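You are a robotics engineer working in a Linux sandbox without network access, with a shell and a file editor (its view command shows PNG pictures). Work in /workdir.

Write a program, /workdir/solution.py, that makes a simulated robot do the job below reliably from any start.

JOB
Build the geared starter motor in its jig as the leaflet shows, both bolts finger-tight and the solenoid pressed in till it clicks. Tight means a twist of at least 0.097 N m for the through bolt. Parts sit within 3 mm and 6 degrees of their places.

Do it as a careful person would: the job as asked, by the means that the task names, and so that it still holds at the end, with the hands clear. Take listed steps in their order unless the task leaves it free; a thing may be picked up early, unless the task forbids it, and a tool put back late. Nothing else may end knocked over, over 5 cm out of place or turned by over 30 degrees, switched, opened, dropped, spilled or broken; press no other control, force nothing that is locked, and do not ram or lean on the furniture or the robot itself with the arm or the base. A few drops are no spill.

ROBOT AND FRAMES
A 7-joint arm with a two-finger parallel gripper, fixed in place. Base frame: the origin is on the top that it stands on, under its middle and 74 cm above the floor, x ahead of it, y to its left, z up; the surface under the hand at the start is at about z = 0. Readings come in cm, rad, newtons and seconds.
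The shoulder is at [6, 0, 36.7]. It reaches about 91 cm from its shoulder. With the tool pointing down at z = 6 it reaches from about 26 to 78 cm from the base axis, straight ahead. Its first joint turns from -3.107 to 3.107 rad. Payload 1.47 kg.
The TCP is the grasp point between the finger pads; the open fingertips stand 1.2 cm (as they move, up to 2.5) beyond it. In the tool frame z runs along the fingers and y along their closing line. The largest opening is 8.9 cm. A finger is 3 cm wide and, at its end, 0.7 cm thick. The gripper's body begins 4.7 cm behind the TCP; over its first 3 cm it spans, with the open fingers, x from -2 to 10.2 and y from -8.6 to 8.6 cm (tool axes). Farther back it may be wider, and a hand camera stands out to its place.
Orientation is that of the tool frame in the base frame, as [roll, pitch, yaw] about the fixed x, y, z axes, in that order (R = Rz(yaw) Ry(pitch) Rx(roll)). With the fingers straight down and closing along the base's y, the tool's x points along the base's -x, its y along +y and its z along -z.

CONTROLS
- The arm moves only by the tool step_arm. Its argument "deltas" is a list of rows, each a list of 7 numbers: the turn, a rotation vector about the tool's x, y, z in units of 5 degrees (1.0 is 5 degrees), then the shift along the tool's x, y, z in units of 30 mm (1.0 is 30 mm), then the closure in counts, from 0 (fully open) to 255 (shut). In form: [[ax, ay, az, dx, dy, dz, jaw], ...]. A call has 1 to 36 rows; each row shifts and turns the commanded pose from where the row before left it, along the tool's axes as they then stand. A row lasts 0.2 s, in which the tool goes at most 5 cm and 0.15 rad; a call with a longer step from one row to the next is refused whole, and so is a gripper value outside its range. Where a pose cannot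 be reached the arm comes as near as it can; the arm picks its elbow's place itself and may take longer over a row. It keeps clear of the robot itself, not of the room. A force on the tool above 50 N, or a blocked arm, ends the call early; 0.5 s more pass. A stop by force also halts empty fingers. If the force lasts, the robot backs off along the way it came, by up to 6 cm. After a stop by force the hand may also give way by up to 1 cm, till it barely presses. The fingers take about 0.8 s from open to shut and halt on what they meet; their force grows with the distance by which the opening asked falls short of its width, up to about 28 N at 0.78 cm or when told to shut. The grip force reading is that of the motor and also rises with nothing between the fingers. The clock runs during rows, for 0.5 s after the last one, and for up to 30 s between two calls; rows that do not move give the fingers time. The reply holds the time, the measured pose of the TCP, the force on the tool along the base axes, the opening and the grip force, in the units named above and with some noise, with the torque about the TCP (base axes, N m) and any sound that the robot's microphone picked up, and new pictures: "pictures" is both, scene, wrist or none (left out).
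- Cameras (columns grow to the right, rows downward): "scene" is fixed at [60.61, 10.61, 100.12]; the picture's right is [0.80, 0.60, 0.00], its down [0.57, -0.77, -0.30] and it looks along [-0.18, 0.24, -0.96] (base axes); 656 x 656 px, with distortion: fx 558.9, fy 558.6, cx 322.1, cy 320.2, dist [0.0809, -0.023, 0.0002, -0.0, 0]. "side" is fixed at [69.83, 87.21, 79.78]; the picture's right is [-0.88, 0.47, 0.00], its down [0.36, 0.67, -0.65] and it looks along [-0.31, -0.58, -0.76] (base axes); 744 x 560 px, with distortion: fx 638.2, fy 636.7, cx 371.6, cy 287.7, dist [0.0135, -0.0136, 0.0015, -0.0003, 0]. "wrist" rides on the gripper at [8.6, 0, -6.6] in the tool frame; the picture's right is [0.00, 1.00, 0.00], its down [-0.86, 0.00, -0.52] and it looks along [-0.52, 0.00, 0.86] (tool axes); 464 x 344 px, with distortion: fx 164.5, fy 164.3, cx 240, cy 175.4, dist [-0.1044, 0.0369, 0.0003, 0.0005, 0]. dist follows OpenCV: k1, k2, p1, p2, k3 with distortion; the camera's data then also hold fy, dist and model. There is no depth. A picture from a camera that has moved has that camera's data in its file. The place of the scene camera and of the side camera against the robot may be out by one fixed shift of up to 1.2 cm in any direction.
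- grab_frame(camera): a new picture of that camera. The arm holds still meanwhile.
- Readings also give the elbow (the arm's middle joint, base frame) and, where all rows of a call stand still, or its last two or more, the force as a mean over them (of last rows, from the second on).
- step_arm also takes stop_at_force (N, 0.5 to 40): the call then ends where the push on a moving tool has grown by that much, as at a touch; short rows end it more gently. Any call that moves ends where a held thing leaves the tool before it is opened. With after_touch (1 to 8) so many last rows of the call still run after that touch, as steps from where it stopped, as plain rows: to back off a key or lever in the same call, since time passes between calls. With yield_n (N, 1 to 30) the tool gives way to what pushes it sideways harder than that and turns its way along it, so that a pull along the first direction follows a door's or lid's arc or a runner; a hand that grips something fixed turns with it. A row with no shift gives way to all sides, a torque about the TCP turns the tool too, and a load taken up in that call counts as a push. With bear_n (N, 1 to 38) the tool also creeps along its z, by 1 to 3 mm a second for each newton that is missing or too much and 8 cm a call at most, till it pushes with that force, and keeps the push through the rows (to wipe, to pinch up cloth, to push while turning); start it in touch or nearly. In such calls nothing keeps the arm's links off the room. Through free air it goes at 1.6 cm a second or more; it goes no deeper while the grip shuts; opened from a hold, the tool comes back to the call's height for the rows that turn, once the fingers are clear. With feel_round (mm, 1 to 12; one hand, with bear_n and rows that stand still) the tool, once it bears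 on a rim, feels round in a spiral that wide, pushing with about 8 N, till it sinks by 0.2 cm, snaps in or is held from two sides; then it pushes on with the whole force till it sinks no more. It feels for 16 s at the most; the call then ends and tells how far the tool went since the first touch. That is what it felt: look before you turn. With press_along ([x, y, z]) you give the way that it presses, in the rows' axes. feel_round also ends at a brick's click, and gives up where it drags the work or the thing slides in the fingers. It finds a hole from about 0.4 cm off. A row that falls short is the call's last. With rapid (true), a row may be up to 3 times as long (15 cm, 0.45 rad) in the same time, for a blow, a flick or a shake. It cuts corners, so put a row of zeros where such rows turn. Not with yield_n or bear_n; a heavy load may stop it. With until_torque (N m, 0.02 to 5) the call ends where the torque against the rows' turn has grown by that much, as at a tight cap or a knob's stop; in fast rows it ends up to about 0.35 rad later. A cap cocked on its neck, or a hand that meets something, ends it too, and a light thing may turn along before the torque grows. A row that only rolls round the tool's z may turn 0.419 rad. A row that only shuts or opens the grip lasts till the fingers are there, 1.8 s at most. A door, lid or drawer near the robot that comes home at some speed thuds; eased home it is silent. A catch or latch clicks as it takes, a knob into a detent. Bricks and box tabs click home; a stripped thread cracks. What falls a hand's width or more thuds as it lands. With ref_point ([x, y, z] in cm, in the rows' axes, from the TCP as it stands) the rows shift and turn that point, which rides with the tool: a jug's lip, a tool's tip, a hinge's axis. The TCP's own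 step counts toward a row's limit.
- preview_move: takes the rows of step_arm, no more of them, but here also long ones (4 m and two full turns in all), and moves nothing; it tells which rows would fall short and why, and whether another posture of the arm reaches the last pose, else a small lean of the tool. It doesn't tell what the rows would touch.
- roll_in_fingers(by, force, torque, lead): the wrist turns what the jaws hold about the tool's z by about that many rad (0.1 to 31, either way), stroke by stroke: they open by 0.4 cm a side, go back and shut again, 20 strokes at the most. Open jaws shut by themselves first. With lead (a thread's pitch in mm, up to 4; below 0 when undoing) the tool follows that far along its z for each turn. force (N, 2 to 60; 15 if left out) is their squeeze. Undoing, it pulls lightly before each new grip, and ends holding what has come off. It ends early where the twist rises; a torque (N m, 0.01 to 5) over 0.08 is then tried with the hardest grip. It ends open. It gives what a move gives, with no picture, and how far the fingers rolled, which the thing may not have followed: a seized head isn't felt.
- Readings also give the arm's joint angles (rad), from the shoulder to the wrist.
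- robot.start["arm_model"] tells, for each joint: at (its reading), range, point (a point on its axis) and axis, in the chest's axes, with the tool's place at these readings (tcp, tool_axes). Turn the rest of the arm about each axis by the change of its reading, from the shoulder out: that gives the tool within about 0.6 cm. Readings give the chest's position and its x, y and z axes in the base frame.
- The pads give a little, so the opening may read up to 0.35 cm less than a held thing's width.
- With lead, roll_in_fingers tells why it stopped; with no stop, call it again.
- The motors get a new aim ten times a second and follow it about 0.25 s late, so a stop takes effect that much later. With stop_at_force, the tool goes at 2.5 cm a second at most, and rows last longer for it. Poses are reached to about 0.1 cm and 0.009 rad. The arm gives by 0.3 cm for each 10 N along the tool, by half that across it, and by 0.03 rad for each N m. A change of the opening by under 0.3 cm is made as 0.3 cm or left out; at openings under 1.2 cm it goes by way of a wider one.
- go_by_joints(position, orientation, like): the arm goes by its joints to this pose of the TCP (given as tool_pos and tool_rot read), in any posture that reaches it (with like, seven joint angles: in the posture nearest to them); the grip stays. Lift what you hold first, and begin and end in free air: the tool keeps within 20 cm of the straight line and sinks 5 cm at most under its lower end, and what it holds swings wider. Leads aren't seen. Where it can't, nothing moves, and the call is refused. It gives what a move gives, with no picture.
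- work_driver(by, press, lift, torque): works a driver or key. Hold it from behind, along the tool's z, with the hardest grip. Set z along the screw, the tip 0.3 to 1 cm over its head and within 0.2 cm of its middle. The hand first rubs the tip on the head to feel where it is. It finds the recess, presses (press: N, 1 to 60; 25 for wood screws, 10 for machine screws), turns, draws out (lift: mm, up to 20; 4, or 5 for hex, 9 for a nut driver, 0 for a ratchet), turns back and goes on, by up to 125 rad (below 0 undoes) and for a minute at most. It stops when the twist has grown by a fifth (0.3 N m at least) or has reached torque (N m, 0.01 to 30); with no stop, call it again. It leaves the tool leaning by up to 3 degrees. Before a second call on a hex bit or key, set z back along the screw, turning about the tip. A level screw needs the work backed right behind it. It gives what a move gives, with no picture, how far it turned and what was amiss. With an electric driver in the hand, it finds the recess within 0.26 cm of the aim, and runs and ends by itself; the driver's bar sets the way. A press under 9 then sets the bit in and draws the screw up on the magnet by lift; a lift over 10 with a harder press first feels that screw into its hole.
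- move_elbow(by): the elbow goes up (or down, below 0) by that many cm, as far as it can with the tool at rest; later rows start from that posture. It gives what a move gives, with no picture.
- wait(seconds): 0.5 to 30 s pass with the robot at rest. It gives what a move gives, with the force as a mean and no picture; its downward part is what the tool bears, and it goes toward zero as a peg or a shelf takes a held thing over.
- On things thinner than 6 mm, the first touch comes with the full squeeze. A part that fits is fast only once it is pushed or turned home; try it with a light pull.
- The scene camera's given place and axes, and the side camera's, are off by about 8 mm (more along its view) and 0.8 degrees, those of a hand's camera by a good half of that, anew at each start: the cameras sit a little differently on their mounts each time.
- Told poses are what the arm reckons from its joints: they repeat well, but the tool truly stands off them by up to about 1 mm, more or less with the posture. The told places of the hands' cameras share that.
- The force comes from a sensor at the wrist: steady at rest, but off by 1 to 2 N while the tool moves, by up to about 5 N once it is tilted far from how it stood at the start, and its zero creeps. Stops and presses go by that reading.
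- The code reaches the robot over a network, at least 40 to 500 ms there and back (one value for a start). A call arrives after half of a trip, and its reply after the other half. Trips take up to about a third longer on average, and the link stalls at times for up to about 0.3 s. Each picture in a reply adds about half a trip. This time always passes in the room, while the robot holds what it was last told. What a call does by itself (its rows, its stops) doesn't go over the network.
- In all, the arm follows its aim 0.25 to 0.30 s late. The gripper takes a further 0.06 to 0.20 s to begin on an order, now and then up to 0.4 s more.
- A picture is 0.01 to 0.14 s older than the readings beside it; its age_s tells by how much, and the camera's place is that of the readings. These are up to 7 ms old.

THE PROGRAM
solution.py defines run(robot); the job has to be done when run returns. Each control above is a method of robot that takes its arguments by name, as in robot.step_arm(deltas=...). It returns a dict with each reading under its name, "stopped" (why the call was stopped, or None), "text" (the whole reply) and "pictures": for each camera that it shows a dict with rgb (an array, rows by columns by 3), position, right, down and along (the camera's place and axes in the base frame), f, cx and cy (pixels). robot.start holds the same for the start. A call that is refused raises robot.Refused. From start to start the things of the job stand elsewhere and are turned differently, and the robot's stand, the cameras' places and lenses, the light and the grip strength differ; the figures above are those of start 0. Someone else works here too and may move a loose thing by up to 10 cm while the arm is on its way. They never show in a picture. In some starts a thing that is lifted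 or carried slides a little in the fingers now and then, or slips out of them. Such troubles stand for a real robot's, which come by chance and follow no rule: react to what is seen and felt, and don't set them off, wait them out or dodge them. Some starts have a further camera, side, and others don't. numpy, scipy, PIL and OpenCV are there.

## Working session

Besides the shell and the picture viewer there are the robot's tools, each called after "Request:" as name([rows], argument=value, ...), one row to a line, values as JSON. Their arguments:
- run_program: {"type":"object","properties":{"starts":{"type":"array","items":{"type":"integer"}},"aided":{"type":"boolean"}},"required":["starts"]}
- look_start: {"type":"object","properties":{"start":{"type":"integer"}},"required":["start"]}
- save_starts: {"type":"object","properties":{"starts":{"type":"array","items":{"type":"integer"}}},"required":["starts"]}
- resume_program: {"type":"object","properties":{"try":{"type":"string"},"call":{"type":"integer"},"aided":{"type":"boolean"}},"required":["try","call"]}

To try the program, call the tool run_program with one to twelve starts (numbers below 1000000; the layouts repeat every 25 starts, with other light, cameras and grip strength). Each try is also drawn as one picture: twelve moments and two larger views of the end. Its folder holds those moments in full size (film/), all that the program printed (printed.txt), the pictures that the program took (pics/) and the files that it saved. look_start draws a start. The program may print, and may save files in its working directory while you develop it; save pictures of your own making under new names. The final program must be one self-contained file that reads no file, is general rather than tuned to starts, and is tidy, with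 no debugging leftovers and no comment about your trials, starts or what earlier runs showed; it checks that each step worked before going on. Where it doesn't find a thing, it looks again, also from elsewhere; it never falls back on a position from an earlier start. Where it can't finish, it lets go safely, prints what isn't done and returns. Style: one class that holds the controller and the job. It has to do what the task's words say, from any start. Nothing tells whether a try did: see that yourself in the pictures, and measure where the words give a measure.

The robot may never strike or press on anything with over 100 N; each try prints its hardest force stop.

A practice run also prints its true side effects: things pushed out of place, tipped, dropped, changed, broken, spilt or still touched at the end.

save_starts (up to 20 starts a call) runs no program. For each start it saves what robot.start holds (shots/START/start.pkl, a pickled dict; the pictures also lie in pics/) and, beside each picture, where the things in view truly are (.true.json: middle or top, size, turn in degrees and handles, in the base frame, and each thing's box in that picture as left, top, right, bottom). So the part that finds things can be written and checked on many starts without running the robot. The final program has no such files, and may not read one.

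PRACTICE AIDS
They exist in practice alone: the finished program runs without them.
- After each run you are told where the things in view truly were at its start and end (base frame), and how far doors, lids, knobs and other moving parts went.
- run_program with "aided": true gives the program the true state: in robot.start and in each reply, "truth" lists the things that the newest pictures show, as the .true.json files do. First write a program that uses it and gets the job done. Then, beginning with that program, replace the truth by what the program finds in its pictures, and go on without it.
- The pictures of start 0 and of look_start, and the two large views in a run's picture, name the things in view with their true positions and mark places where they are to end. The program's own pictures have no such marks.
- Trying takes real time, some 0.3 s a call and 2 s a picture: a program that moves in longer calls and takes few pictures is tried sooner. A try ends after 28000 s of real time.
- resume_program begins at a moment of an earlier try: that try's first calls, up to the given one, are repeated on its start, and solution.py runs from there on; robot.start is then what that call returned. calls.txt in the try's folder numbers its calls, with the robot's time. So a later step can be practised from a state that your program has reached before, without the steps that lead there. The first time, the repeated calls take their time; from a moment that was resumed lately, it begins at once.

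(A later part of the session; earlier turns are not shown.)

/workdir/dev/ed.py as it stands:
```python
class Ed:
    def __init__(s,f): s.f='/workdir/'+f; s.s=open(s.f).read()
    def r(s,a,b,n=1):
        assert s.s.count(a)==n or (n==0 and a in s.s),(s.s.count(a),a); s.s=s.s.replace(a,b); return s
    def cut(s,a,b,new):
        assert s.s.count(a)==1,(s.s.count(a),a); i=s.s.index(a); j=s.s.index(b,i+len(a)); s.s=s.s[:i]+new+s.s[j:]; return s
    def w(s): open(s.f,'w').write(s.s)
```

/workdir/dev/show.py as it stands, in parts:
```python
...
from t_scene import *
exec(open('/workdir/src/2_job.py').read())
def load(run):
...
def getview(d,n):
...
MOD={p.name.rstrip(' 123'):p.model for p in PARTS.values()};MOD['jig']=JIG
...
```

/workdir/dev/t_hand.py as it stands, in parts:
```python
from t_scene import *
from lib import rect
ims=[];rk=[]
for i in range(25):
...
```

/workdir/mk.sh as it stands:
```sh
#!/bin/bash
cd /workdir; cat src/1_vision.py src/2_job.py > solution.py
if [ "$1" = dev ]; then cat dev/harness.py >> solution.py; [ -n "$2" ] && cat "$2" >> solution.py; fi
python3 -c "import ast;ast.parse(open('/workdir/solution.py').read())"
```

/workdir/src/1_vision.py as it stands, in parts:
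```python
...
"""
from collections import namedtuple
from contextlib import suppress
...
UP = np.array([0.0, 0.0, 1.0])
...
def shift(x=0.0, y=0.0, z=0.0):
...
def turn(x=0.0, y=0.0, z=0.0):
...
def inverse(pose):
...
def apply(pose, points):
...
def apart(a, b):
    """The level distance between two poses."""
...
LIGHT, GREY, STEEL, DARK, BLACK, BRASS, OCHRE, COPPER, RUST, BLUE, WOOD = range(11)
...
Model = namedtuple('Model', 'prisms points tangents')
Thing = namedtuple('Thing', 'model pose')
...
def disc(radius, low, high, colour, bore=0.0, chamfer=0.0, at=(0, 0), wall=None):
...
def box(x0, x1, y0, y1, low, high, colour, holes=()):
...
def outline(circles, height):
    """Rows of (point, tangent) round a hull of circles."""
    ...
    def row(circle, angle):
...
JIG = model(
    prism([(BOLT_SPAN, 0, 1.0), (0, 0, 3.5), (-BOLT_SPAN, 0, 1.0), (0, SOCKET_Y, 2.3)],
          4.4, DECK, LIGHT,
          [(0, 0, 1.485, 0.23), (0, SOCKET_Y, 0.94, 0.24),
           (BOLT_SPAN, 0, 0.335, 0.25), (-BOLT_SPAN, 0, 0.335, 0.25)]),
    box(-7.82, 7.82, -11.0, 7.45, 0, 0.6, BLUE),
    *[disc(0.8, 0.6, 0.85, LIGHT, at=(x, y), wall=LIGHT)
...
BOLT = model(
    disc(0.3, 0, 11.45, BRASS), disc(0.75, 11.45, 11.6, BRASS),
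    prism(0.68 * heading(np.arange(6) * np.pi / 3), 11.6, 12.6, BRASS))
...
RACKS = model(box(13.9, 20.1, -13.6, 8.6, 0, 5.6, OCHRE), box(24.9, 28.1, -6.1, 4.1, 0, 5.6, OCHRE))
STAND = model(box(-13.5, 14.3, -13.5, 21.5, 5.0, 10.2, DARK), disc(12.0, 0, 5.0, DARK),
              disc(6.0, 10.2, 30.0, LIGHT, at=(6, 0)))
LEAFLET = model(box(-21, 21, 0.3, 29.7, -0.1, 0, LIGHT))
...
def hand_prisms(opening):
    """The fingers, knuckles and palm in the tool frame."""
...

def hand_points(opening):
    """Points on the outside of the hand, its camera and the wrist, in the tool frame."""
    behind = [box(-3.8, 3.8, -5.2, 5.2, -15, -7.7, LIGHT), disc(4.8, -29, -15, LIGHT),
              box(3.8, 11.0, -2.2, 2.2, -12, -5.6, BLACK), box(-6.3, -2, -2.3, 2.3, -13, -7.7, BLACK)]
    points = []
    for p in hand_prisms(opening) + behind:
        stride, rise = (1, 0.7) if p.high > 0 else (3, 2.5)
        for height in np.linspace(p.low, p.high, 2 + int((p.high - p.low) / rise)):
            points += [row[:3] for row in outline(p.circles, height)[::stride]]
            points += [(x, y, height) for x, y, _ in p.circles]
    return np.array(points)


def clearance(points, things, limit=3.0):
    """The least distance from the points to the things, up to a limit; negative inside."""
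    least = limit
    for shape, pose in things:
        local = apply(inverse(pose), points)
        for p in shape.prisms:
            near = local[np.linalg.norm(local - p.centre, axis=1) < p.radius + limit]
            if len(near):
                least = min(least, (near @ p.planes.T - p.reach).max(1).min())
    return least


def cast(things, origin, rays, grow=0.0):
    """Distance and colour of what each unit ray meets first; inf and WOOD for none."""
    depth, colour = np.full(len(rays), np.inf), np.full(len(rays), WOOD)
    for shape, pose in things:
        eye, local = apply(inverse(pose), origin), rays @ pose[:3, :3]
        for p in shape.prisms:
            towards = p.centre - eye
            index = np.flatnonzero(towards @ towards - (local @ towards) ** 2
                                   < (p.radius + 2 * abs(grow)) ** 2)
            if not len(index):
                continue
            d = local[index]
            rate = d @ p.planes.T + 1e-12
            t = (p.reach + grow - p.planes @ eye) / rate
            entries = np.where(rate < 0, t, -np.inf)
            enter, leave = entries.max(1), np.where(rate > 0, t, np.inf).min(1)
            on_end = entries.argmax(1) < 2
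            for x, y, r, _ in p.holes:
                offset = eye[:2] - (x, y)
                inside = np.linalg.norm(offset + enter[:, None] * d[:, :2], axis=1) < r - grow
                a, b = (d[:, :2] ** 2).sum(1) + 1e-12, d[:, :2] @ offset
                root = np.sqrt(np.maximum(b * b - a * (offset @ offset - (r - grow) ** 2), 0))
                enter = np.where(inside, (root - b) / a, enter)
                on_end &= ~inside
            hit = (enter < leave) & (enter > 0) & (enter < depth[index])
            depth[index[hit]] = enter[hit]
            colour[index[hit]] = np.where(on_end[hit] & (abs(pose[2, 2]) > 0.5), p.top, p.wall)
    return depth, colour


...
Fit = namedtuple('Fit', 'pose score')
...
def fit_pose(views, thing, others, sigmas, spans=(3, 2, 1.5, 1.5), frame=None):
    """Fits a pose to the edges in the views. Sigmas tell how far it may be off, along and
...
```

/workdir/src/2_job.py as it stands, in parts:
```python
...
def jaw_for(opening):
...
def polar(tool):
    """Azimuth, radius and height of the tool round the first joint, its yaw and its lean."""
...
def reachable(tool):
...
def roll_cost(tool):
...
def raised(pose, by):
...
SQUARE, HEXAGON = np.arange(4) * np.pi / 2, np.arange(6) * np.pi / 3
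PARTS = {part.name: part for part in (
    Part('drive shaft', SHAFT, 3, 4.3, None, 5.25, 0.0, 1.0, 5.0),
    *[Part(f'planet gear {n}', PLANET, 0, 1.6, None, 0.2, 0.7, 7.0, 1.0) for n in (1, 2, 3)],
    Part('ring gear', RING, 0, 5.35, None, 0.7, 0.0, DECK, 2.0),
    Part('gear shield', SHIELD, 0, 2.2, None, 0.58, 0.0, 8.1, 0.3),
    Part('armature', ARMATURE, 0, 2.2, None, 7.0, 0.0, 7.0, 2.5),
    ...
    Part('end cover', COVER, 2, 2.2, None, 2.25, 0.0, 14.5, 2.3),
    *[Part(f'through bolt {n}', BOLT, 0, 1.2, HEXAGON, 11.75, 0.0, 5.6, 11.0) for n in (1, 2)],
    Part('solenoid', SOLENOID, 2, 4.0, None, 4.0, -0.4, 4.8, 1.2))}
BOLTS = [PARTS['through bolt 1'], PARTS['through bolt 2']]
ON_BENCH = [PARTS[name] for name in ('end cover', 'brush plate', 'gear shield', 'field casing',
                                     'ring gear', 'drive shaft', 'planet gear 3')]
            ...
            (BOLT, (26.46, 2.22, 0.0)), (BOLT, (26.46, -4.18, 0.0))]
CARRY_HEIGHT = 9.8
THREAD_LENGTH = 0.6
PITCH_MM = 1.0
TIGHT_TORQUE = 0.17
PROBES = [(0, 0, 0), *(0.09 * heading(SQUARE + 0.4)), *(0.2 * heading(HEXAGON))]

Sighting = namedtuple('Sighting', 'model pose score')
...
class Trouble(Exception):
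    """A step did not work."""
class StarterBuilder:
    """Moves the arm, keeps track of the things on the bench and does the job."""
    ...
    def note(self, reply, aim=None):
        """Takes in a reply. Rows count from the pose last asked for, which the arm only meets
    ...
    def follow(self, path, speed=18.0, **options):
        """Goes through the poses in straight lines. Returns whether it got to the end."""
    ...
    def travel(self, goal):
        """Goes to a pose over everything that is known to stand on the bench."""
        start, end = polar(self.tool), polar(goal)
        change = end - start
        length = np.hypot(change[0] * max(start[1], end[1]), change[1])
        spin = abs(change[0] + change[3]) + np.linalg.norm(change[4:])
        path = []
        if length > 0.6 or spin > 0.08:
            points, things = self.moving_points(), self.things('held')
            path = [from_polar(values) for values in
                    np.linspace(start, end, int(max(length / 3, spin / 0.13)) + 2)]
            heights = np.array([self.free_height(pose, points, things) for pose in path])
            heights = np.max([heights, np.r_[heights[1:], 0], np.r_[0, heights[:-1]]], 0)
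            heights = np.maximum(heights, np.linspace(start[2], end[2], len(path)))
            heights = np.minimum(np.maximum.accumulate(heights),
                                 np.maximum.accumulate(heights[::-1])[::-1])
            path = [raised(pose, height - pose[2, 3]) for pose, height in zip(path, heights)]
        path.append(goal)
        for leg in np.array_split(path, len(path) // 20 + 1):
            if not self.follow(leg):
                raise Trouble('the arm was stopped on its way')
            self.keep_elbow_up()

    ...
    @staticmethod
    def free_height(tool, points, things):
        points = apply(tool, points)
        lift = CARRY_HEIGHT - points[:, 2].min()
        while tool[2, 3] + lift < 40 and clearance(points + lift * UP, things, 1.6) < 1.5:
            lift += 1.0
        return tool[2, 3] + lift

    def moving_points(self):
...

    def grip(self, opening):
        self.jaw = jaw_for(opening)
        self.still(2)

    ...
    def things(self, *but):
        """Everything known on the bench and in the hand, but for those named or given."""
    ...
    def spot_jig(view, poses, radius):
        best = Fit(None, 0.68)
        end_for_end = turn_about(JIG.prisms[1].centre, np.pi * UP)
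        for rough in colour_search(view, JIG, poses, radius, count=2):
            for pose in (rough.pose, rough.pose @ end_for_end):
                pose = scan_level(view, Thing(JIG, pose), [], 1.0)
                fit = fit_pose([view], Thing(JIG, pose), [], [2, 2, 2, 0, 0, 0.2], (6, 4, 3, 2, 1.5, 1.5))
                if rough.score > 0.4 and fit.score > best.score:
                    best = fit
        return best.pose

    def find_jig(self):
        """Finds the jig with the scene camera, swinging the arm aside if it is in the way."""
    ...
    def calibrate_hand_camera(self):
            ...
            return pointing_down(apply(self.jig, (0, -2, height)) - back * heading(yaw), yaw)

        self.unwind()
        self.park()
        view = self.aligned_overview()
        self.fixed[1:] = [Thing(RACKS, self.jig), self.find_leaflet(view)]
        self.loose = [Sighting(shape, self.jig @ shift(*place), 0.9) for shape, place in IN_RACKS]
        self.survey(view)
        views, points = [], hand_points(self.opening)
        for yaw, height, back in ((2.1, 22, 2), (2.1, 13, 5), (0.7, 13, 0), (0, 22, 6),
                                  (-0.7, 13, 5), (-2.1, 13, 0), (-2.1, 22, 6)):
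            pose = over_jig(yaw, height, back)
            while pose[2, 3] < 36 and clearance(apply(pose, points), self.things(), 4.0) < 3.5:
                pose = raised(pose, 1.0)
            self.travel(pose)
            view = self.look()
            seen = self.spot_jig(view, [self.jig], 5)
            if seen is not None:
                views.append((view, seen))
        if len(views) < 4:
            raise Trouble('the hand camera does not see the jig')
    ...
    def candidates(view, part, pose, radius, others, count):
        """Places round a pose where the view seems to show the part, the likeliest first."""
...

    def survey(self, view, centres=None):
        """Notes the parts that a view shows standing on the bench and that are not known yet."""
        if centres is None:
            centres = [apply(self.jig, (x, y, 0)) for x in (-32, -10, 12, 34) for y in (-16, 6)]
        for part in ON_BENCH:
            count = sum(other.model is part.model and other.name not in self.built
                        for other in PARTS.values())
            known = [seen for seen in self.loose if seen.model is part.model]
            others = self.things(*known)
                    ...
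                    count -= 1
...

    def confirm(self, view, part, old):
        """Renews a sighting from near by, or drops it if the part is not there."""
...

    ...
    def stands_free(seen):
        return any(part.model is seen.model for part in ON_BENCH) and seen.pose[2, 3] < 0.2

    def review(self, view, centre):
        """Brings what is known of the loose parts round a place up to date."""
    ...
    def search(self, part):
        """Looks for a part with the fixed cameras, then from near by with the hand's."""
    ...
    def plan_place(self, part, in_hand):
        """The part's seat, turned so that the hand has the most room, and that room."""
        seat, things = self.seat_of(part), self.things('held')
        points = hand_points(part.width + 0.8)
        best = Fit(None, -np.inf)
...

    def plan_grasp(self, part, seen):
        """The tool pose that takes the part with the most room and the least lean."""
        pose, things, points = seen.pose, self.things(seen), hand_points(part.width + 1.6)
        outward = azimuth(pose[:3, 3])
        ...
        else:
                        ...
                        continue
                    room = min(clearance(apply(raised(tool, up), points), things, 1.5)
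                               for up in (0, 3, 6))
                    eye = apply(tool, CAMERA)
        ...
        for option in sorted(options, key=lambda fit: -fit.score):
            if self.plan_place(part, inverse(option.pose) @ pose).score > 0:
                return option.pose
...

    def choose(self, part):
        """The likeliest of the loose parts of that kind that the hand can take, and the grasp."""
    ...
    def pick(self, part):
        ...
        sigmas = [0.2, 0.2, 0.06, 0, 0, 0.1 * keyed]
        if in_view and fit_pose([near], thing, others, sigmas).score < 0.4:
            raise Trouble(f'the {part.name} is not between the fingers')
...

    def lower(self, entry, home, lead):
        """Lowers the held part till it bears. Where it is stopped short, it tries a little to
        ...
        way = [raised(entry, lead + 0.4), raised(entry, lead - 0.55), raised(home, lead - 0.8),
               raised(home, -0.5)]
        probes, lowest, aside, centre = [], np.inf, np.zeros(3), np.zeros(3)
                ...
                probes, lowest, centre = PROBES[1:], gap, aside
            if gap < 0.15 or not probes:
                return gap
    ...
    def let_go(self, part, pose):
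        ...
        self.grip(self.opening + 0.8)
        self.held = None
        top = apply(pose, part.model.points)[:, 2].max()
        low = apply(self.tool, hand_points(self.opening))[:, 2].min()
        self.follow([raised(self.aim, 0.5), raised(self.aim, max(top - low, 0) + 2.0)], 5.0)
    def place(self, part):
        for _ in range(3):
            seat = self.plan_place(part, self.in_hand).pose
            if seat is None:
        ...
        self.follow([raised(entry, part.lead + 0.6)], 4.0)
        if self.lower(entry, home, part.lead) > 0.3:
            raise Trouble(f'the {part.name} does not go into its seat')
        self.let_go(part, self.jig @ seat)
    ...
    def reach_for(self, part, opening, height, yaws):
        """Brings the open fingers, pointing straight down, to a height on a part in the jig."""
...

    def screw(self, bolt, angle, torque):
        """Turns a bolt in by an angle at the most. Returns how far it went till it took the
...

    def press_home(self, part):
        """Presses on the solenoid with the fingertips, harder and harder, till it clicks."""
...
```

```bash
cd /workdir && cat > /tmp/e.py <<'E'
from ed import Ed
v=Ed('src/1_vision.py')
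v.cut('def hand_points(opening):','def clearance(','''def hand_model(opening):
    """The hand with its camera and the wrist, and points on their outside, in the tool frame."""
    prisms = hand_prisms(opening) + [
        box(-3.8, 3.8, -5.2, 5.2, -15, -7.7, LIGHT), disc(4.8, -29, -15, LIGHT),
        box(3.8, 11.0, -2.2, 2.2, -12, -5.6, BLACK), box(-6.3, -2, -2.3, 2.3, -13, -7.7, BLACK)]
    points = []
    for p in prisms:
        stride, rise = (1, 0.7) if p.high > 0 else (3, 2.5)
        for height in np.linspace(p.low, p.high, 2 + int((p.high - p.low) / rise)):
            points += [row[:3] for row in outline(p.circles, height)[::stride]]
            points += [(x, y, height) for x, y, _ in p.circles]
    return Model(prisms, np.array(points), None)


''')
v.r('''def cast(things,''','''def points_of(things, stride=1):
    return np.vstack([apply(pose, shape.points[::stride]) for shape, pose in things])


def room_round(movers, things, limit):
    """The least gap between what moves and the things or the bench, up to a limit."""
    points = points_of(movers)
    return min(clearance(points, things, limit), clearance(points_of(things, 3), movers, limit),
               max(10 * points[:, 2].min(), -1.0))


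def cast(things,''')
v.r("box(-7.82, 7.82, -11.0, 7.45, 0, 0.6, BLUE)","box(-7.82, 7.82, -11.0, 7.45, 0, 0.6, BLUE)")
v.w()
j=Ed('src/2_job.py')
j.r("None, 0.2, 0.7, 7.0, 1.0) for n in (1, 2, 3)]","None, 0.2, offset, 7.0, 1.0)\n      for n, offset in ((1, 0.0), (2, 0.7), (3, 0.7))]")
j.r("11.75, 0.0, 5.6, 11.0)","11.75, 0.0, 5.6, 11.0)")
j.r("TIGHT_TORQUE = 0.17","TIGHT_TORQUE = 0.16\nLEAST_TORQUE = 0.12")
j.r("CARRY_HEIGHT = 9.8","BENCH = (-41, -27.5), (46, 18)\nPLATE_TOP = 0.8\nCARRY_HEIGHT = 9.8")
j.r('''            points, things = self.moving_points(), self.things('held')
''','''            movers, things = self.movers(), self.things('held')
''').r("self.free_height(pose, points, things) for","self.free_height(pose, movers, things) for")
j.cut("    def free_height(tool, points, things):","    def grip(self",'''    def free_height(tool, movers, things):
        def carried():
            return [Thing(shape, tool @ pose) for shape, pose in movers]

        tool = raised(tool, CARRY_HEIGHT - points_of(carried())[:, 2].min())
        while tool[2, 3] < 40 and room_round(carried(), things, 1.6) < 1.5:
            tool = raised(tool, 1.0)
        return tool[2, 3]

    def movers(self):
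        """The hand and what it holds, in the tool frame."""
        hand = [Thing(hand_model(self.opening), np.eye(4))]
        return hand + [Thing(self.held.model, self.in_hand)] if self.held else hand

''')
j.r("views, points = [], hand_points(self.opening)","views, hand = [], hand_model(self.opening)")
j.r("clearance(apply(pose, points), self.things(), 4.0) < 3.5","room_round([Thing(hand, pose)], self.things(), 4.0) < 3.5")
j.cut("    def survey(self, view, centres=None):","    def confirm(",'''    def on_bench(self, point, margin=0.0):
        local = apply(inverse(self.jig), point)[:2]
        return (local + margin > BENCH[0]).all() and (local - margin < BENCH[1]).all()

    def floor_at(self, point):
        """The height on which a part comes to rest there: the bench's or that of the jig's plate."""
        plate = JIG.prisms[1]
        local = apply(inverse(self.jig), point) * (1, 1, 0)
        return PLATE_TOP * (local @ plate.planes.T <= plate.reach).all()

    def survey(self, view, centres=None):
        """Notes the parts that a view shows standing on the bench and that are not known yet."""
        if centres is None:
            centres = [self.jig[:3, 3] + (x, y, 0) for x in range(-44, 45, 22) for y in range(-44, 45, 22)]
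        places = [shift(*centre[:2]) for centre in centres if self.on_bench(centre, 12)]
        places.append(shift(*apply(self.jig, JIG.prisms[1].centre)[:2], PLATE_TOP))
        for part in ON_BENCH:
            count = sum(other.model is part.model and other.name not in self.built
                        for other in PARTS.values())
            known = [seen for seen in self.loose if seen.model is part.model]
            others = self.things(*known)
            found = [seen for place in places if count for seen in
                     self.candidates(view, part, place, 11.5, others, count + 1)]
            for seen in sorted(found, key=lambda seen: -seen.score):
                foot = seen.pose[:3, 3]
                if (count and self.on_bench(foot) and abs(self.floor_at(foot) - foot[2]) < 0.1
                        and clearance(foot[None] + 0.4 * UP, others) > 0.3):
                    others.append(Thing(*seen[:2]))
                    count -= 1
                    if all(apart(seen.pose, old.pose) > 1.5 for old in known):
                        self.loose.append(seen)

''')
j.r("and seen.pose[2, 3] < 0.2","and seen.pose[2, 3] < PLATE_TOP + 0.1")
j.cut('''        points = hand_points(part.width + 0.8)''','''        return best

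    def plan_grasp''','''        hand = hand_model(part.width + 0.8)
        best = Fit(None, -np.inf)
        count = part.folds or 24
        for angle in np.arange(count) * 2 * np.pi / count:
            tool = self.jig @ seat @ turn(z=angle) @ inverse(in_hand)
            if reachable(tool) and reachable(raised(tool, part.lead + 2)):
                room = room_round([Thing(hand, raised(tool, 0.25))], things, 1.0)
                score = room + 2 * min(room, 0.3) - 0.15 * roll_cost(tool)
                if room > 0.1 and score > best.score:
                    best = Fit(seat @ turn(z=angle), score)
''')
j.r('''        return best

    def plan_grasp''','''        return best.pose

    def plan_grasp''').r("so that the hand has the most room, and that room.","so that the hand has the most room; None if it has none.")
j.r("self.things(seen), hand_points(part.width + 1.6)","self.things(seen), hand_model(part.width + 1.6)").r("pose, things, points = seen.pose","pose, things, hand = seen.pose")
j.r('''min(clearance(apply(raised(tool, up), points), things, 1.5)
                               for up in (0, 3, 6))''','''min(room_round([Thing(hand, raised(tool, up))], things, 1.5) for up in (0, 3, 6))''')
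j.r("inverse(option.pose) @ pose).score > 0:","inverse(option.pose) @ pose) is not None:")
j.r("seat = self.plan_place(part, self.in_hand).pose","seat = self.plan_place(part, self.in_hand)")
j.r("if in_view and fit_pose([near], thing","if in_view and self.stands_free(seen) and fit_pose([near], thing")
j.r("low = apply(self.tool, hand_points(self.opening))[:, 2].min()","low = apply(self.tool, hand_model(self.opening).points)[:, 2].min()")
j.r('''    def lower(self, entry, home, lead):''','''    def lower(self, entry, home, lead, end=-0.5):''').r("               raised(home, -0.5)]","               raised(home, end)]")
j.r("if gap < 0.15 or not probes:","if gap < max(end, 0) + 0.15 or not probes:")
j.r('''        if self.lower(entry, home, part.lead) > 0.3:
''','''        end = BOLT_SINKS if part.model is BOLT else -0.5
        if self.lower(entry, home, part.lead, end) > max(end, 0) + 0.3:
''').r("THREAD_LENGTH = 0.6","BOLT_SINKS = 0.35\nTHREAD_LENGTH = 0.6")
j.r('''            self.held = None
            if self.jaw == 255:''','''            if part:
                self.loose.append(Sighting(part.model, self.taken_from, 0.5))
            self.held = None
            if self.jaw == 255:''')
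j.cut("    def screw(self, bolt, angle, torque):","    def press_home(",'''    def screw(self, bolt, angle):
        """Turns a bolt in by an angle at the most. Returns the twist that stopped it, or 0."""
        self.reach_for(bolt, bolt.width + 1.2, bolt.tips + 0.1, HEXAGON)
        turned, why = 0.0, None
        while turned < angle - 0.2 and not why:
            reply = self.note(self.robot.roll_in_fingers(
                by=min(angle - turned, 17.0), force=40 if angle < 7 else 15, torque=TIGHT_TORQUE,
                lead=PITCH_MM))
            turned, why = turned + max(reply['fingers rolled'], 0.5), reply['stopped']
        self.jaw = jaw_for(bolt.width + 1.2)
        self.follow([raised(self.aim, 3.0)], 5.0)
        self.built[bolt.name] = raised(self.built[bolt.name], -ADVANCE * min(turned, self.turn_left(bolt)))
        about = re.search(r'about ([\\d.]+) N m', why or '')
        return float(about[1]) if about else TIGHT_TORQUE * ('torque asked for' in (why or ''))

    def turn_left(self, bolt):
        return (self.built[bolt.name][2, 3] - bolt.seat + THREAD_LENGTH) / ADVANCE

    def tighten(self, bolt, tries):
        """Returns whether the bolt took the twist with its head down on the cover."""
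        return any(self.screw(bolt, self.turn_left(bolt) + 2.5) >= LEAST_TORQUE and self.turn_left(bolt) < 6
                   for _ in range(tries))

    def tighten_bolts(self):
        """Runs both bolts down before either is tight, as one alone would cock the cover, and
        goes over them a second time, as each shifts the load on the other."""
        self.screw(BOLTS[1], self.turn_left(BOLTS[1]) - 4.0)
        for bolt in BOLTS:
            if not self.tighten(bolt, 12):
                raise Trouble(f'{bolt.name} does not get tight')
        for bolt in BOLTS:
            self.tighten(bolt, 2)

''').r("PITCH_MM = 1.0\n","PITCH_MM = 1.0\nADVANCE = PITCH_MM / 10 / (2 * np.pi)\n")
j.w()
Ed('src/1_vision.py').r("from collections import namedtuple","import re\nfrom collections import namedtuple").w()
E
PYTHONPATH=dev python3 /tmp/e.py && grep -n "hand_points\|moving_points" src/*.py dev/harness.py; ./mk.sh dev
cat > dev/t1.py <<'E'
from show import *
import time
def builder(d,n):
    b=StarterBuilder.__new__(StarterBuilder);s=dict(d['states'].get(n) or d['pics'][n]['state'])
    b.held=PARTS.get(s.pop('held'));b.loose=[Sighting(MOD[x[0]],*x[1:]) for x in s.pop('loose')]
    b.fixed=[Thing(m,p) for m,p in zip((STAND,RACKS,LEAFLET),s.pop('fixed'))];b.__dict__.update(s);return b
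def nm(m): return next(k for k,v in MOD.items() if v is m)
if __name__=='__main__':
  np.set_printoptions(precision=2,suppress=True)
  for run,n in (('017_start4',69),('017_start2',80),('017_start2',78)):
    d=load(run);v=getview(d,n);b=builder(d,n);t=time.time();k=len(b.loose)
    if not v.hand: seen=b.spot_jig(v,[b.jig],5);v=v._replace(pose=b.jig@inverse(seen)@v.pose);b.survey(v)
    else: b.review(v,b.tool)
    print(run,[(nm(s.model),s.pose[:3,3],round(s.score,2)) for s in b.loose[k:]],time.time()-t)
    for s in b.loose[k:]:
        t=time.time()
        try: print(polar(b.plan_grasp(PARTS['planet gear 3' if '4' in run else 'planet gear 2'],s)),time.time()-t)
        except Trouble as e: print(e,time.time()-t)
  d=load('017_start9')
  for n,p in ((39,1),(141,3)):
    b=builder(d,n);P=PARTS[f'planet gear {p}'];t=time.time();s,g=b.choose(P);ih=inverse(g)@s.pose;print(polar(g),polar(b.jig@b.plan_place(P,ih)@inverse(ih)),time.time()-t)
E
cd dev && python3 t1.py
```

```text
017_start4 [('planet gear', array([ 76.4 , -12.05,   0.  ]), 0.89)] 3.629178524017334
[-0.17 70.72  2.7  -0.   -0.    0.    0.  ] 0.16286301612854004
017_start2 [('planet gear', array([37.99, 11.54,  0.8 ]), 0.92), ('planet gear', array([41.72,  0.21,  0.8 ]), 0.86)] 3.747892379760742
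[ 0.33 34.01  3.5   1.59  0.   -0.    0.  ] 2.2170116901397705
[-0.02 35.49  3.64  1.34  0.1  -0.02  0.  ] 3.744019031524658
017_start2 [('planet gear', array([37.92, 11.63,  0.8 ]), 1.9)] 0.6114723682403564
[ 0.36 33.37  3.5  -0.53 -0.    0.    0.  ] 2.1928014755249023
[-0.15 29.61  2.7  -0.   -0.   -0.    0.  ] [ 1.06 40.29  9.71  0.89 -0.   -0.    0.  ] 0.36121225357055664
[ 1.23 46.25  3.04 -0.   -0.   -0.31  0.  ] [ 1.02 38.11 10.05 -2.14 -0.26  0.17  0.  ] 3.971668243408203
```

Request:
run_program(starts=[1,2,8,10,11,12,13,14,15,16,17,18], aided=true)

```text
start 1: the program ran to its end; ended at 360 s after 164 calls; force stops 0; side effects: none; picture: runs/019_start1/film.png
truly, at the start (base frame, cm): drive shaft middle [72.7, 19.2, 3.5], turned 82.0 degrees; planet gear middle [24.6, -16.9, 0.5], turned -15.0 degrees; planet gear middle [30.0, 7.2, 0.5], turned 167.0 degrees; planet gear middle [42.7, 21.4, 0.5], turned -125.0 degrees; ring gear middle [59.1, 1.4, 1.2], turned -130.0 degrees; gear shield middle [40.7, -23.7, 0.7], turned 142.0 degrees; armature middle [50.0, 22.2, 7.6], turned 45.0 degrees; field casing middle [30.3, -6.6, 4.1], turned -118.0 degrees; brush plate middle [50.7, -6.7, 0.7], turned 143.0 degrees; end cover middle [11.8, -17.8, 1.6], turned 10.0 degrees; through bolt middle [63.4, 22.2, 6.3], turned 45.0 degrees; through bolt middle [58.9, 26.7, 6.3], turned 45.0 degrees; solenoid middle [61.0, 11.1, 7.9], turned 45.0 degrees; leaflet middle [30.8, 31.1, 13.3], turned 37.0 degrees
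truly, at the end (base frame, cm): ring gear middle [41.8, 6.4, 7.2], turned -56.0 degrees; gear shield middle [41.8, 6.3, 8.8], turned -145.0 degrees; armature middle [48.4, 12.7, 2.7], turned -33.0 degrees; field casing middle [30.3, -6.6, 4.1], turned -118.0 degrees; brush plate middle [50.7, -6.7, 0.7], turned 143.0 degrees; end cover middle [11.8, -17.8, 1.6], turned 10.0 degrees; through bolt middle [63.4, 22.2, 6.3], turned 45.0 degrees; through bolt middle [58.9, 26.7, 6.3], turned 45.0 degrees; solenoid middle [61.0, 11.1, 7.9], turned 45.0 degrees; leaflet middle [30.8, 31.1, 13.3], turned 37.0 degrees

start 2: the program ran to its end; ended at 949 s after 269 calls; force stops 0; side effects: none; picture: runs/019_start2/film.png
truly, at the start (base frame, cm): drive shaft middle [65.1, 2.4, 3.5], turned 170.0 degrees; planet gear middle [55.3, 7.0, 0.5], turned 93.0 degrees; planet gear middle [40.4, -11.7, 0.5], turned 110.0 degrees; planet gear middle [40.6, 16.9, 0.5], turned 21.0 degrees; ring gear middle [30.7, -16.9, 1.2], turned -149.0 degrees; gear shield middle [35.4, -23.8, 0.7], turned 58.0 degrees; armature middle [50.0, 22.2, 7.6], turned 45.0 degrees; field casing middle [21.0, -8.3, 4.1], turned 131.0 degrees; brush plate middle [48.1, -8.8, 0.7], turned -76.0 degrees; end cover middle [11.8, -20.2, 1.6], turned -172.0 degrees; through bolt middle [63.4, 22.2, 6.3], turned 45.0 degrees; through bolt middle [58.9, 26.7, 6.3], turned 45.0 degrees; solenoid middle [61.0, 11.1, 7.9], turned 45.0 degrees; leaflet middle [31.1, 31.3, 13.3], turned 42.0 degrees
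truly, at the end (base frame, cm): drive shaft middle [41.7, 6.4, 4.5], turned 165.0 degrees; planet gear middle [43.1, 6.8, 7.5], turned 33.0 degrees; planet gear middle [41.4, 5.1, 7.5], turned -175.0 degrees; planet gear middle [40.8, 7.4, 7.5], turned 23.0 degrees; ring gear middle [41.8, 6.4, 7.2], turned -103.0 degrees; gear shield middle [41.8, 6.4, 8.8], turned 104.0 degrees; armature middle [41.8, 6.4, 11.9], turned 29.0 degrees; field casing middle [41.8, 6.4, 10.1], turned 176.0 degrees; brush plate middle [41.7, 6.4, 14.8], turned 44.0 degrees; end cover middle [41.7, 6.4, 16.1], turned -136.0 degrees; through bolt middle [38.9, 3.5, 11.3], turned 26.0 degrees; through bolt middle [44.5, 9.2, 11.3], turned 1.0 degrees; solenoid middle [45.7, 2.4, 8.5], turned 48.0 degrees; leaflet middle [31.1, 31.3, 13.3], turned 42.0 degrees

start 8: the program ran to its end; ended at 460 s after 230 calls; force stops 0; side effects: none; picture: runs/019_start8/film.png
truly, at the start (base frame, cm): drive shaft middle [31.8, 34.8, 3.5], turned 168.0 degrees; planet gear middle [68.7, 27.3, 0.5], turned 107.0 degrees; planet gear middle [73.6, 29.9, 0.5], turned -32.0 degrees; planet gear middle [67.1, 15.8, 0.5], turned -165.0 degrees; ring gear middle [34.7, 48.1, 1.2], turned -113.0 degrees; gear shield middle [43.8, 52.6, 0.7], turned 24.0 degrees; armature middle [24.0, 24.7, 7.6], turned -180.0 degrees; field casing middle [71.0, 49.6, 4.1], turned 45.0 degrees; brush plate middle [52.2, 23.6, 0.7], turned -109.0 degrees; end cover middle [59.0, 40.9, 1.6], turned -141.0 degrees; through bolt middle [14.5, 34.2, 6.3], turned -180.0 degrees; through bolt middle [14.5, 27.8, 6.3], turned -180.0 degrees; solenoid middle [24.0, 40.3, 7.9], turned -180.0 degrees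; leaflet middle [37.5, 0.8, 13.3], turned -167.0 degrees
truly, at the end (base frame, cm): field casing middle [41.1, 30.1, 10.1], turned 45.0 degrees; brush plate middle [41.0, 30.0, 14.9], turned -90.0 degrees; end cover middle [40.9, 30.0, 16.1], turned 180.0 degrees; through bolt middle [14.5, 34.2, 6.3], turned -180.0 degrees; through bolt middle [17.6, 32.8, 0.5], turned 175.0 degrees; solenoid middle [24.0, 40.3, 7.9], turned -180.0 degrees

start 10: the program ran to its end; ended at 868 s after 280 calls; force stops 0; side effects: none; picture: runs/019_start10/film.png
truly, at the start (base frame, cm): drive shaft middle [34.1, 13.7, 3.5], turned -11.0 degrees; planet gear middle [60.0, -1.7, 0.5], turned -41.0 degrees; planet gear middle [41.5, -16.3, 0.5], turned -5.0 degrees; planet gear middle [57.4, 4.1, 0.5], turned -39.0 degrees; ring gear middle [34.8, -25.0, 1.2], turned -104.0 degrees; gear shield middle [50.1, -10.4, 0.7], turned -133.0 degrees; armature middle [50.0, 22.2, 7.6], turned 45.0 degrees; field casing middle [32.8, -0.7, 4.1], turned 154.0 degrees; brush plate middle [38.9, -7.4, 0.7], turned 46.0 degrees; end cover middle [18.9, -20.5, 1.6], turned -71.0 degrees; through bolt middle [63.4, 22.2, 6.3], turned 45.0 degrees; through bolt middle [58.9, 26.7, 6.3], turned 45.0 degrees; solenoid middle [61.0, 11.1, 7.9], turned 45.0 degrees
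truly, at the end (base frame, cm): drive shaft middle [41.8, 6.4, 4.5], turned -74.0 degrees; planet gear middle [41.4, 5.1, 7.5], turned 29.0 degrees; planet gear middle [40.8, 7.3, 7.5], turned -20.0 degrees; planet gear middle [43.1, 6.8, 7.5], turned -100.0 degrees; ring gear middle [41.8, 6.4, 7.2], turned -59.0 degrees; gear shield middle [41.8, 6.4, 8.8], turned -110.0 degrees; armature middle [41.7, 6.4, 11.9], turned 29.0 degrees; field casing middle [41.8, 6.4, 10.1], turned 168.0 degrees; brush plate middle [41.8, 6.5, 14.8], turned 45.0 degrees; end cover middle [41.7, 6.4, 16.1], turned 45.0 degrees; through bolt middle [38.9, 3.5, 11.3], turned -15.0 degrees; through bolt middle [44.5, 9.2, 11.3], turned 141.0 degrees; solenoid middle [45.7, 2.4, 8.5], turned 44.0 degrees; leaflet middle [32.0, 33.0, 13.3], turned 44.0 degrees

start 11: the program ran to its end; ended at 686 s after 336 calls; force stops 0; side effects: none; picture: runs/019_start11/film.png
truly, at the start (base frame, cm): drive shaft middle [49.9, 20.3, 3.5], turned -122.0 degrees; planet gear middle [62.1, -19.3, 0.5], turned 99.0 degrees; planet gear middle [44.9, -17.1, 0.5], turned -37.0 degrees; planet gear middle [70.9, -37.6, 0.5], turned -63.0 degrees; ring gear middle [69.4, -13.7, 1.2], turned 26.0 degrees; gear shield middle [61.2, -32.1, 0.7], turned -158.0 degrees; armature middle [30.9, 4.0, 7.6], turned 135.0 degrees; field casing middle [58.5, 7.4, 4.1], turned -175.0 degrees; brush plate middle [77.1, -29.1, 0.7], turned 154.0 degrees; end cover middle [73.1, -2.6, 1.6], turned -143.0 degrees; through bolt middle [30.9, 17.5, 6.3], turned 135.0 degrees; through bolt middle [26.4, 12.9, 6.3], turned 135.0 degrees; solenoid middle [41.9, 15.1, 7.9], turned 135.0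 degrees; leaflet middle [26.6, -24.1, 13.3], turned 134.0 degrees
truly, at the end (base frame, cm): armature middle [46.9, -4.4, 11.9], turned 120.0 degrees; field casing middle [46.8, -4.3, 10.1], turned 169.0 degrees; brush plate middle [46.9, -4.5, 14.9], turned 132.0 degrees; end cover middle [39.8, 2.5, 1.6], turned 16.0 degrees; through bolt middle [30.9, 17.5, 6.3], turned 135.0 degrees; through bolt middle [34.2, -2.5, 3.4], turned 10.0 degrees; solenoid middle [41.9, 15.1, 7.9], turned 135.0 degrees

start 12: the program ran to its end; ended at 146 s after 67 calls; force stops 0; side effects: none; picture: runs/019_start12/film.png
truly, at the start (base frame, cm): drive shaft middle [15.9, -33.5, 3.5], turned 161.0 degrees; planet gear middle [38.6, -44.5, 0.5], turned 138.0 degrees; planet gear middle [20.7, -18.1, 0.5], turned 22.0 degrees; planet gear middle [19.2, -42.0, 0.5], turned 176.0 degrees; ring gear middle [26.9, -51.1, 1.2], turned -61.0 degrees; gear shield middle [40.8, -32.2, 0.7], turned 7.0 degrees; armature middle [19.7, -14.0, 7.6], turned 90.0 degrees; field casing middle [17.8, -52.9, 4.1], turned -96.0 degrees; brush plate middle [45.9, -46.3, 0.7], turned -174.0 degrees; end cover middle [33.2, -69.9, 1.6], turned -171.0 degrees; through bolt middle [29.2, -4.5, 6.3], turned 90.0 degrees; through bolt middle [22.8, -4.5, 6.3], turned 90.0 degrees; solenoid middle [35.3, -14.0, 7.9], turned 90.0 degrees; leaflet middle [-0.8, -39.3, 13.3], turned 97.0 degrees
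truly, at the end (base frame, cm): drive shaft middle [25.0, -31.0, 4.5], turned -150.0 degrees; planet gear middle [25.7, -32.2, 7.5], turned 138.0 degrees; planet gear middle [20.7, -18.1, 0.5], turned 22.0 degrees; planet gear middle [14.5, -49.7, 0.8], turned -45.0 degrees; ring gear middle [26.9, -51.1, 1.2], turned -61.0 degrees; gear shield middle [40.8, -32.2, 0.7], turned 7.0 degrees; armature middle [19.7, -14.0, 7.6], turned 90.0 degrees; field casing middle [17.8, -52.9, 4.1], turned -96.0 degrees; brush plate middle [45.9, -46.3, 0.7], turned -174.0 degrees; end cover middle [33.2, -69.9, 1.6], turned -171.0 degrees; through bolt middle [29.2, -4.5, 6.3], turned 90.0 degrees; through bolt middle [22.8, -4.5, 6.3], turned 90.0 degrees; solenoid middle [35.3, -14.0, 7.9], turned 90.0 degrees; leaflet middle [-0.8, -39.3, 13.3], turned 97.0 degrees

start 13: the program ran to its end; ended at 871 s after 279 calls; force stops 0; side effects: none; picture: runs/019_start13/film.png
truly, at the start (base frame, cm): drive shaft middle [58.8, 34.1, 3.5], turned 175.0 degrees; planet gear middle [47.5, 36.8, 0.5], turned 37.0 degrees; planet gear middle [80.1, 27.1, 0.5], turned -172.0 degrees; planet gear middle [57.6, 42.9, 0.5], turned -80.0 degrees; ring gear middle [82.2, 9.3, 1.2], turned -87.0 degrees; gear shield middle [49.1, 43.4, 0.7], turned 7.0 degrees; armature middle [29.0, 19.7, 7.6], turned -180.0 degrees; field casing middle [68.2, 17.9, 4.1], turned 137.0 degrees; brush plate middle [67.4, 36.4, 0.7], turned -143.0 degrees; end cover middle [79.0, 39.4, 1.6], turned -92.0 degrees; through bolt middle [19.5, 29.2, 6.3], turned -180.0 degrees; through bolt middle [19.5, 22.8, 6.3], turned -180.0 degrees; solenoid middle [29.0, 35.3, 7.9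], turned -180.0 degrees; leaflet middle [39.6, -2.2, 13.3], turned -169.0 degrees
truly, at the end (base frame, cm): drive shaft middle [46.0, 25.0, 4.5], turned -180.0 degrees; planet gear middle [44.9, 25.7, 7.5], turned 98.0 degrees; planet gear middle [46.1, 23.7, 7.5], turned 83.0 degrees; planet gear middle [47.2, 25.7, 7.5], turned -94.0 degrees; ring gear middle [46.1, 25.0, 7.2], turned -57.0 degrees; gear shield middle [46.1, 25.1, 8.8], turned -7.0 degrees; armature middle [46.0, 25.0, 11.9], turned 165.0 degrees; field casing middle [46.1, 25.1, 10.1], turned 152.0 degrees; brush plate middle [46.0, 25.0, 14.8], turned -179.0 degrees; end cover middle [46.0, 25.0, 16.1], turned -1.0 degrees; through bolt middle [50.0, 25.0, 11.3], turned 120.0 degrees; through bolt middle [42.0, 25.0, 11.3], turned 93.0 degrees; solenoid middle [46.0, 30.6, 8.5], turned 177.0 degrees; leaflet middle [39.6, -2.2, 13.3], turned -169.0 degrees

start 14: the program ran to its end; ended at 870 s after 268 calls; force stops 0; side effects: none; picture: runs/019_start14/film.png
truly, at the start (base frame, cm): drive shaft middle [34.5, 20.3, 3.5], turned -91.0 degrees; planet gear middle [56.7, 35.9, 0.5], turned 89.0 degrees; planet gear middle [29.9, 30.9, 0.5], turned -80.0 degrees; planet gear middle [49.5, 53.9, 0.5], turned 27.0 degrees; ring gear middle [75.3, 45.2, 1.2], turned 129.0 degrees; gear shield middle [40.7, 45.3, 0.7], turned -21.0 degrees; armature middle [24.0, 24.7, 7.6], turned -180.0 degrees; field casing middle [53.7, 43.2, 4.1], turned 157.0 degrees; brush plate middle [64.0, 48.0, 0.7], turned 37.0 degrees; end cover middle [75.7, 30.4, 1.6], turned 9.0 degrees; through bolt middle [14.5, 34.2, 6.3], turned -180.0 degrees; through bolt middle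 [14.5, 27.8, 6.3], turned -180.0 degrees; solenoid middle [24.0, 40.3, 7.9], turned -180.0 degrees; leaflet middle [51.2, 3.3, 13.3], turned 175.0 degrees
truly, at the end (base frame, cm): drive shaft middle [41.0, 30.1, 4.5], turned -58.0 degrees; planet gear middle [39.8, 30.7, 7.5], turned 120.0 degrees; planet gear middle [42.2, 30.8, 7.5], turned -167.0 degrees; planet gear middle [41.0, 28.7, 7.5], turned 72.0 degrees; ring gear middle [41.0, 30.1, 7.2], turned 131.0 degrees; gear shield middle [41.1, 30.1, 8.8], turned -50.0 degrees; armature middle [41.1, 30.1, 11.9], turned 164.0 degrees; field casing middle [41.1, 30.1, 10.1], turned 158.0 degrees; brush plate middle [41.0, 30.1, 14.8], turned 0.0 degrees; end cover middle [41.0, 30.0, 16.1], turned -1.0 degrees; through bolt middle [45.0, 30.0, 11.3], turned 135.0 degrees; through bolt middle [37.0, 30.0, 11.3], turned 93.0 degrees; solenoid middle [41.0, 35.6, 8.5], turned -180.0 degrees; leaflet middle [51.2, 3.3, 13.3], turned 175.0 degrees

start 15: the program ran to its end; ended at 916 s after 325 calls; force stops 0; side effects: none; picture: runs/019_start15/film.png
truly, at the start (base frame, cm): drive shaft middle [34.0, 24.2, 3.5], turned -18.0 degrees; planet gear middle [54.8, 0.5, 0.5], turned 0.0 degrees; planet gear middle [49.9, -23.7, 0.5], turned -75.0 degrees; planet gear middle [80.9, -26.0, 0.5], turned 18.0 degrees; ring gear middle [64.4, -2.2, 1.2], turned -83.0 degrees; gear shield middle [52.4, 10.1, 0.7], turned 149.0 degrees; armature middle [27.4, 0.5, 7.6], turned 135.0 degrees; field casing middle [59.0, -19.2, 4.1], turned -79.0 degrees; brush plate middle [68.8, -29.5, 0.7], turned 39.0 degrees; end cover middle [71.0, -17.7, 1.6], turned -43.0 degrees; through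 bolt middle [27.4, 13.9, 6.3], turned 135.0 degrees; through bolt middle [22.8, 9.4, 6.3], turned 135.0 degrees; solenoid middle [38.4, 11.5, 7.9], turned 135.0 degrees
truly, at the end (base frame, cm): drive shaft middle [43.2, -7.8, 4.5], turned -108.0 degrees; planet gear middle [42.2, -8.7, 7.5], turned 165.0 degrees; planet gear middle [44.5, -8.2, 7.5], turned 19.0 degrees; ring gear middle [43.2, -7.8, 7.2], turned -96.0 degrees; gear shield middle [43.2, -7.8, 8.8], turned 135.0 degrees; armature middle [43.2, -7.8, 11.9], turned 120.0 degrees; field casing middle [43.2, -7.8, 10.1], turned -78.0 degrees; brush plate middle [43.1, -7.8, 14.8], turned 45.0 degrees; end cover middle [43.1, -7.8, 16.1], turned -45.0 degrees; through bolt middle [46.0, -10.6, 11.3], turned 81.0 degrees; through bolt middle [40.3, -5.0, 11.3], turned 86.0 degrees; solenoid middle [47.1, -3.8, 8.5], turned 135.0 degrees; leaflet middle [27.0, -31.3, 13.3], turned 150.0 degrees

start 16: the program ran to its end; ended at 915 s after 273 calls; force stops 0; side effects: none; picture: runs/019_start16/film.png
truly, at the start (base frame, cm): drive shaft middle [37.9, 15.8, 3.5], turned -153.0 degrees; planet gear middle [34.8, 37.4, 0.5], turned 23.0 degrees; planet gear middle [71.6, 8.8, 0.5], turned 113.0 degrees; planet gear middle [59.5, 44.8, 0.5], turned -8.0 degrees; ring gear middle [50.0, 43.2, 1.2], turned -132.0 degrees; gear shield middle [65.8, 45.9, 0.7], turned -94.0 degrees; armature middle [29.0, 19.7, 7.6], turned -180.0 degrees; field casing middle [60.3, 20.4, 4.1], turned 42.0 degrees; brush plate middle [57.2, 30.1, 0.7], turned 2.0 degrees; end cover middle [77.9, 34.1, 1.6], turned -52.0 degrees; through bolt middle [19.5, 29.2, 6.3], turned -180.0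 degrees; through bolt middle [19.5, 22.8, 6.3], turned -180.0 degrees; solenoid middle [29.0, 35.3, 7.9], turned -180.0 degrees; leaflet middle [39.6, -2.0, 13.3], turned -175.0 degrees
truly, at the end (base frame, cm): drive shaft middle [46.0, 25.0, 4.5], turned 180.0 degrees; planet gear middle [47.2, 25.7, 7.5], turned 53.0 degrees; planet gear middle [44.9, 25.7, 7.5], turned 84.0 degrees; planet gear middle [46.1, 23.7, 7.5], turned 49.0 degrees; ring gear middle [46.1, 25.0, 7.2], turned -147.0 degrees; gear shield middle [46.1, 25.0, 8.8], turned -93.0 degrees; armature middle [46.1, 25.0, 11.9], turned 166.0 degrees; field casing middle [46.1, 25.1, 10.1], turned 58.0 degrees; brush plate middle [46.1, 25.1, 14.8], turned 0.0 degrees; end cover middle [46.0, 25.0, 16.1], turned -1.0 degrees; through bolt middle [50.0, 25.0, 11.3], turned 126.0 degrees; through bolt middle [42.0, 25.0, 11.3], turned 94.0 degrees; solenoid middle [46.0, 30.6, 8.5], turned 179.0 degrees; leaflet middle [39.6, -2.0, 13.3], turned -175.0 degrees

start 17: the program ran to its end; ended at 853 s after 261 calls; force stops 0; side effects: none; picture: runs/019_start17/film.png
truly, at the start (base frame, cm): drive shaft middle [45.7, -26.3, 3.5], turned 128.0 degrees; planet gear middle [22.1, -39.6, 0.5], turned -95.0 degrees; planet gear middle [28.2, -40.7, 0.5], turned 65.0 degrees; planet gear middle [43.5, -62.4, 0.5], turned 149.0 degrees; ring gear middle [44.9, -34.7, 1.2], turned 167.0 degrees; gear shield middle [21.8, -64.0, 0.7], turned 112.0 degrees; armature middle [19.7, -14.0, 7.6], turned 90.0 degrees; field casing middle [31.3, -63.2, 4.1], turned 135.0 degrees; brush plate middle [23.6, -50.0, 0.7], turned 111.0 degrees; end cover middle [38.7, -45.9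, 1.6], turned 4.0 degrees; through bolt middle [29.2, -4.5, 6.3], turned 90.0 degrees; through bolt middle [22.8, -4.5, 6.3], turned 90.0 degrees; solenoid middle [35.3, -14.0, 7.9], turned 90.0 degrees; leaflet middle [-1.2, -34.7, 13.3], turned 75.0 degrees
truly, at the end (base frame, cm): drive shaft middle [25.0, -31.0, 4.5], turned -151.0 degrees; planet gear middle [23.7, -31.0, 7.5], turned 175.0 degrees; planet gear middle [25.7, -32.2, 7.5], turned 110.0 degrees; planet gear middle [25.7, -29.9, 7.5], turned 105.0 degrees; ring gear middle [25.0, -31.1, 7.2], turned 152.0 degrees; gear shield middle [25.0, -31.1, 8.8], turned 97.0 degrees; armature middle [24.9, -31.1, 11.9], turned 75.0 degrees; field casing middle [25.0, -31.2, 10.1], turned 150.0 degrees; brush plate middle [25.0, -31.0, 14.8], turned 90.0 degrees; end cover middle [25.0, -31.0, 16.1], turned -91.0 degrees; through bolt middle [25.0, -35.0, 11.3], turned 47.0 degrees; through bolt middle [25.0, -27.0, 11.3], turned 32.0 degrees; solenoid middle [30.6, -31.0, 8.5], turned 89.0 degrees; leaflet middle [-1.2, -34.7, 13.3], turned 75.0 degrees

start 18: the program ran to its end; ended at 604 s after 207 calls; force stops 0; side effects: none; picture: runs/019_start18/film.png
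truly, at the start (base frame, cm): drive shaft middle [46.6, 10.0, 3.5], turned -60.0 degrees; planet gear middle [50.8, -21.5, 0.5], turned -142.0 degrees; planet gear middle [36.6, -1.6, 0.5], turned 9.0 degrees; planet gear middle [62.4, 10.7, 0.5], turned -148.0 degrees; ring gear middle [65.1, -0.2, 1.2], turned -144.0 degrees; gear shield middle [75.1, -6.1, 0.7], turned -82.0 degrees; armature middle [30.9, 4.0, 7.6], turned 135.0 degrees; field casing middle [62.2, -25.5, 4.1], turned -134.0 degrees; brush plate middle [75.3, -20.1, 0.7], turned -170.0 degrees; end cover middle [56.1, -14.4, 1.6], turned -148.0 degrees; through bolt middle [30.9, 17.5, 6.3], turned 135.0 degrees; through bolt middle [26.4, 12.9, 6.3], turned 135.0 degrees; solenoid middle [41.9, 15.1, 7.9], turned 135.0 degrees; leaflet middle [35.0, -25.9, 13.3], turned 139.0 degrees
truly, at the end (base frame, cm): drive shaft middle [46.7, -4.2, 4.5], turned 15.0 degrees; planet gear middle [48.0, -4.6, 7.5], turned 171.0 degrees; planet gear middle [45.7, -5.2, 7.5], turned 99.0 degrees; planet gear middle [46.4, -2.9, 7.5], turned 137.0 degrees; ring gear middle [46.7, -4.2, 7.2], turned -144.0 degrees; gear shield middle [46.7, -4.2, 8.8], turned -80.0 degrees; armature middle [46.7, -4.3, 11.9], turned 119.0 degrees; field casing middle [46.7, -4.3, 10.1], turned -120.0 degrees; brush plate middle [46.6, -4.4, 14.9], turned 134.0 degrees; end cover middle [46.6, -4.4, 16.1], turned 138.0 degrees; through bolt middle [49.5, -7.1, 11.4], turned -37.0 degrees; through bolt middle [43.6, 8.9, 0.5], turned 148.0 degrees; solenoid middle [41.9, 15.1, 7.9], turned 135.0 degrees; leaflet middle [35.0, -25.9, 13.3], turned 139.0 degrees
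```

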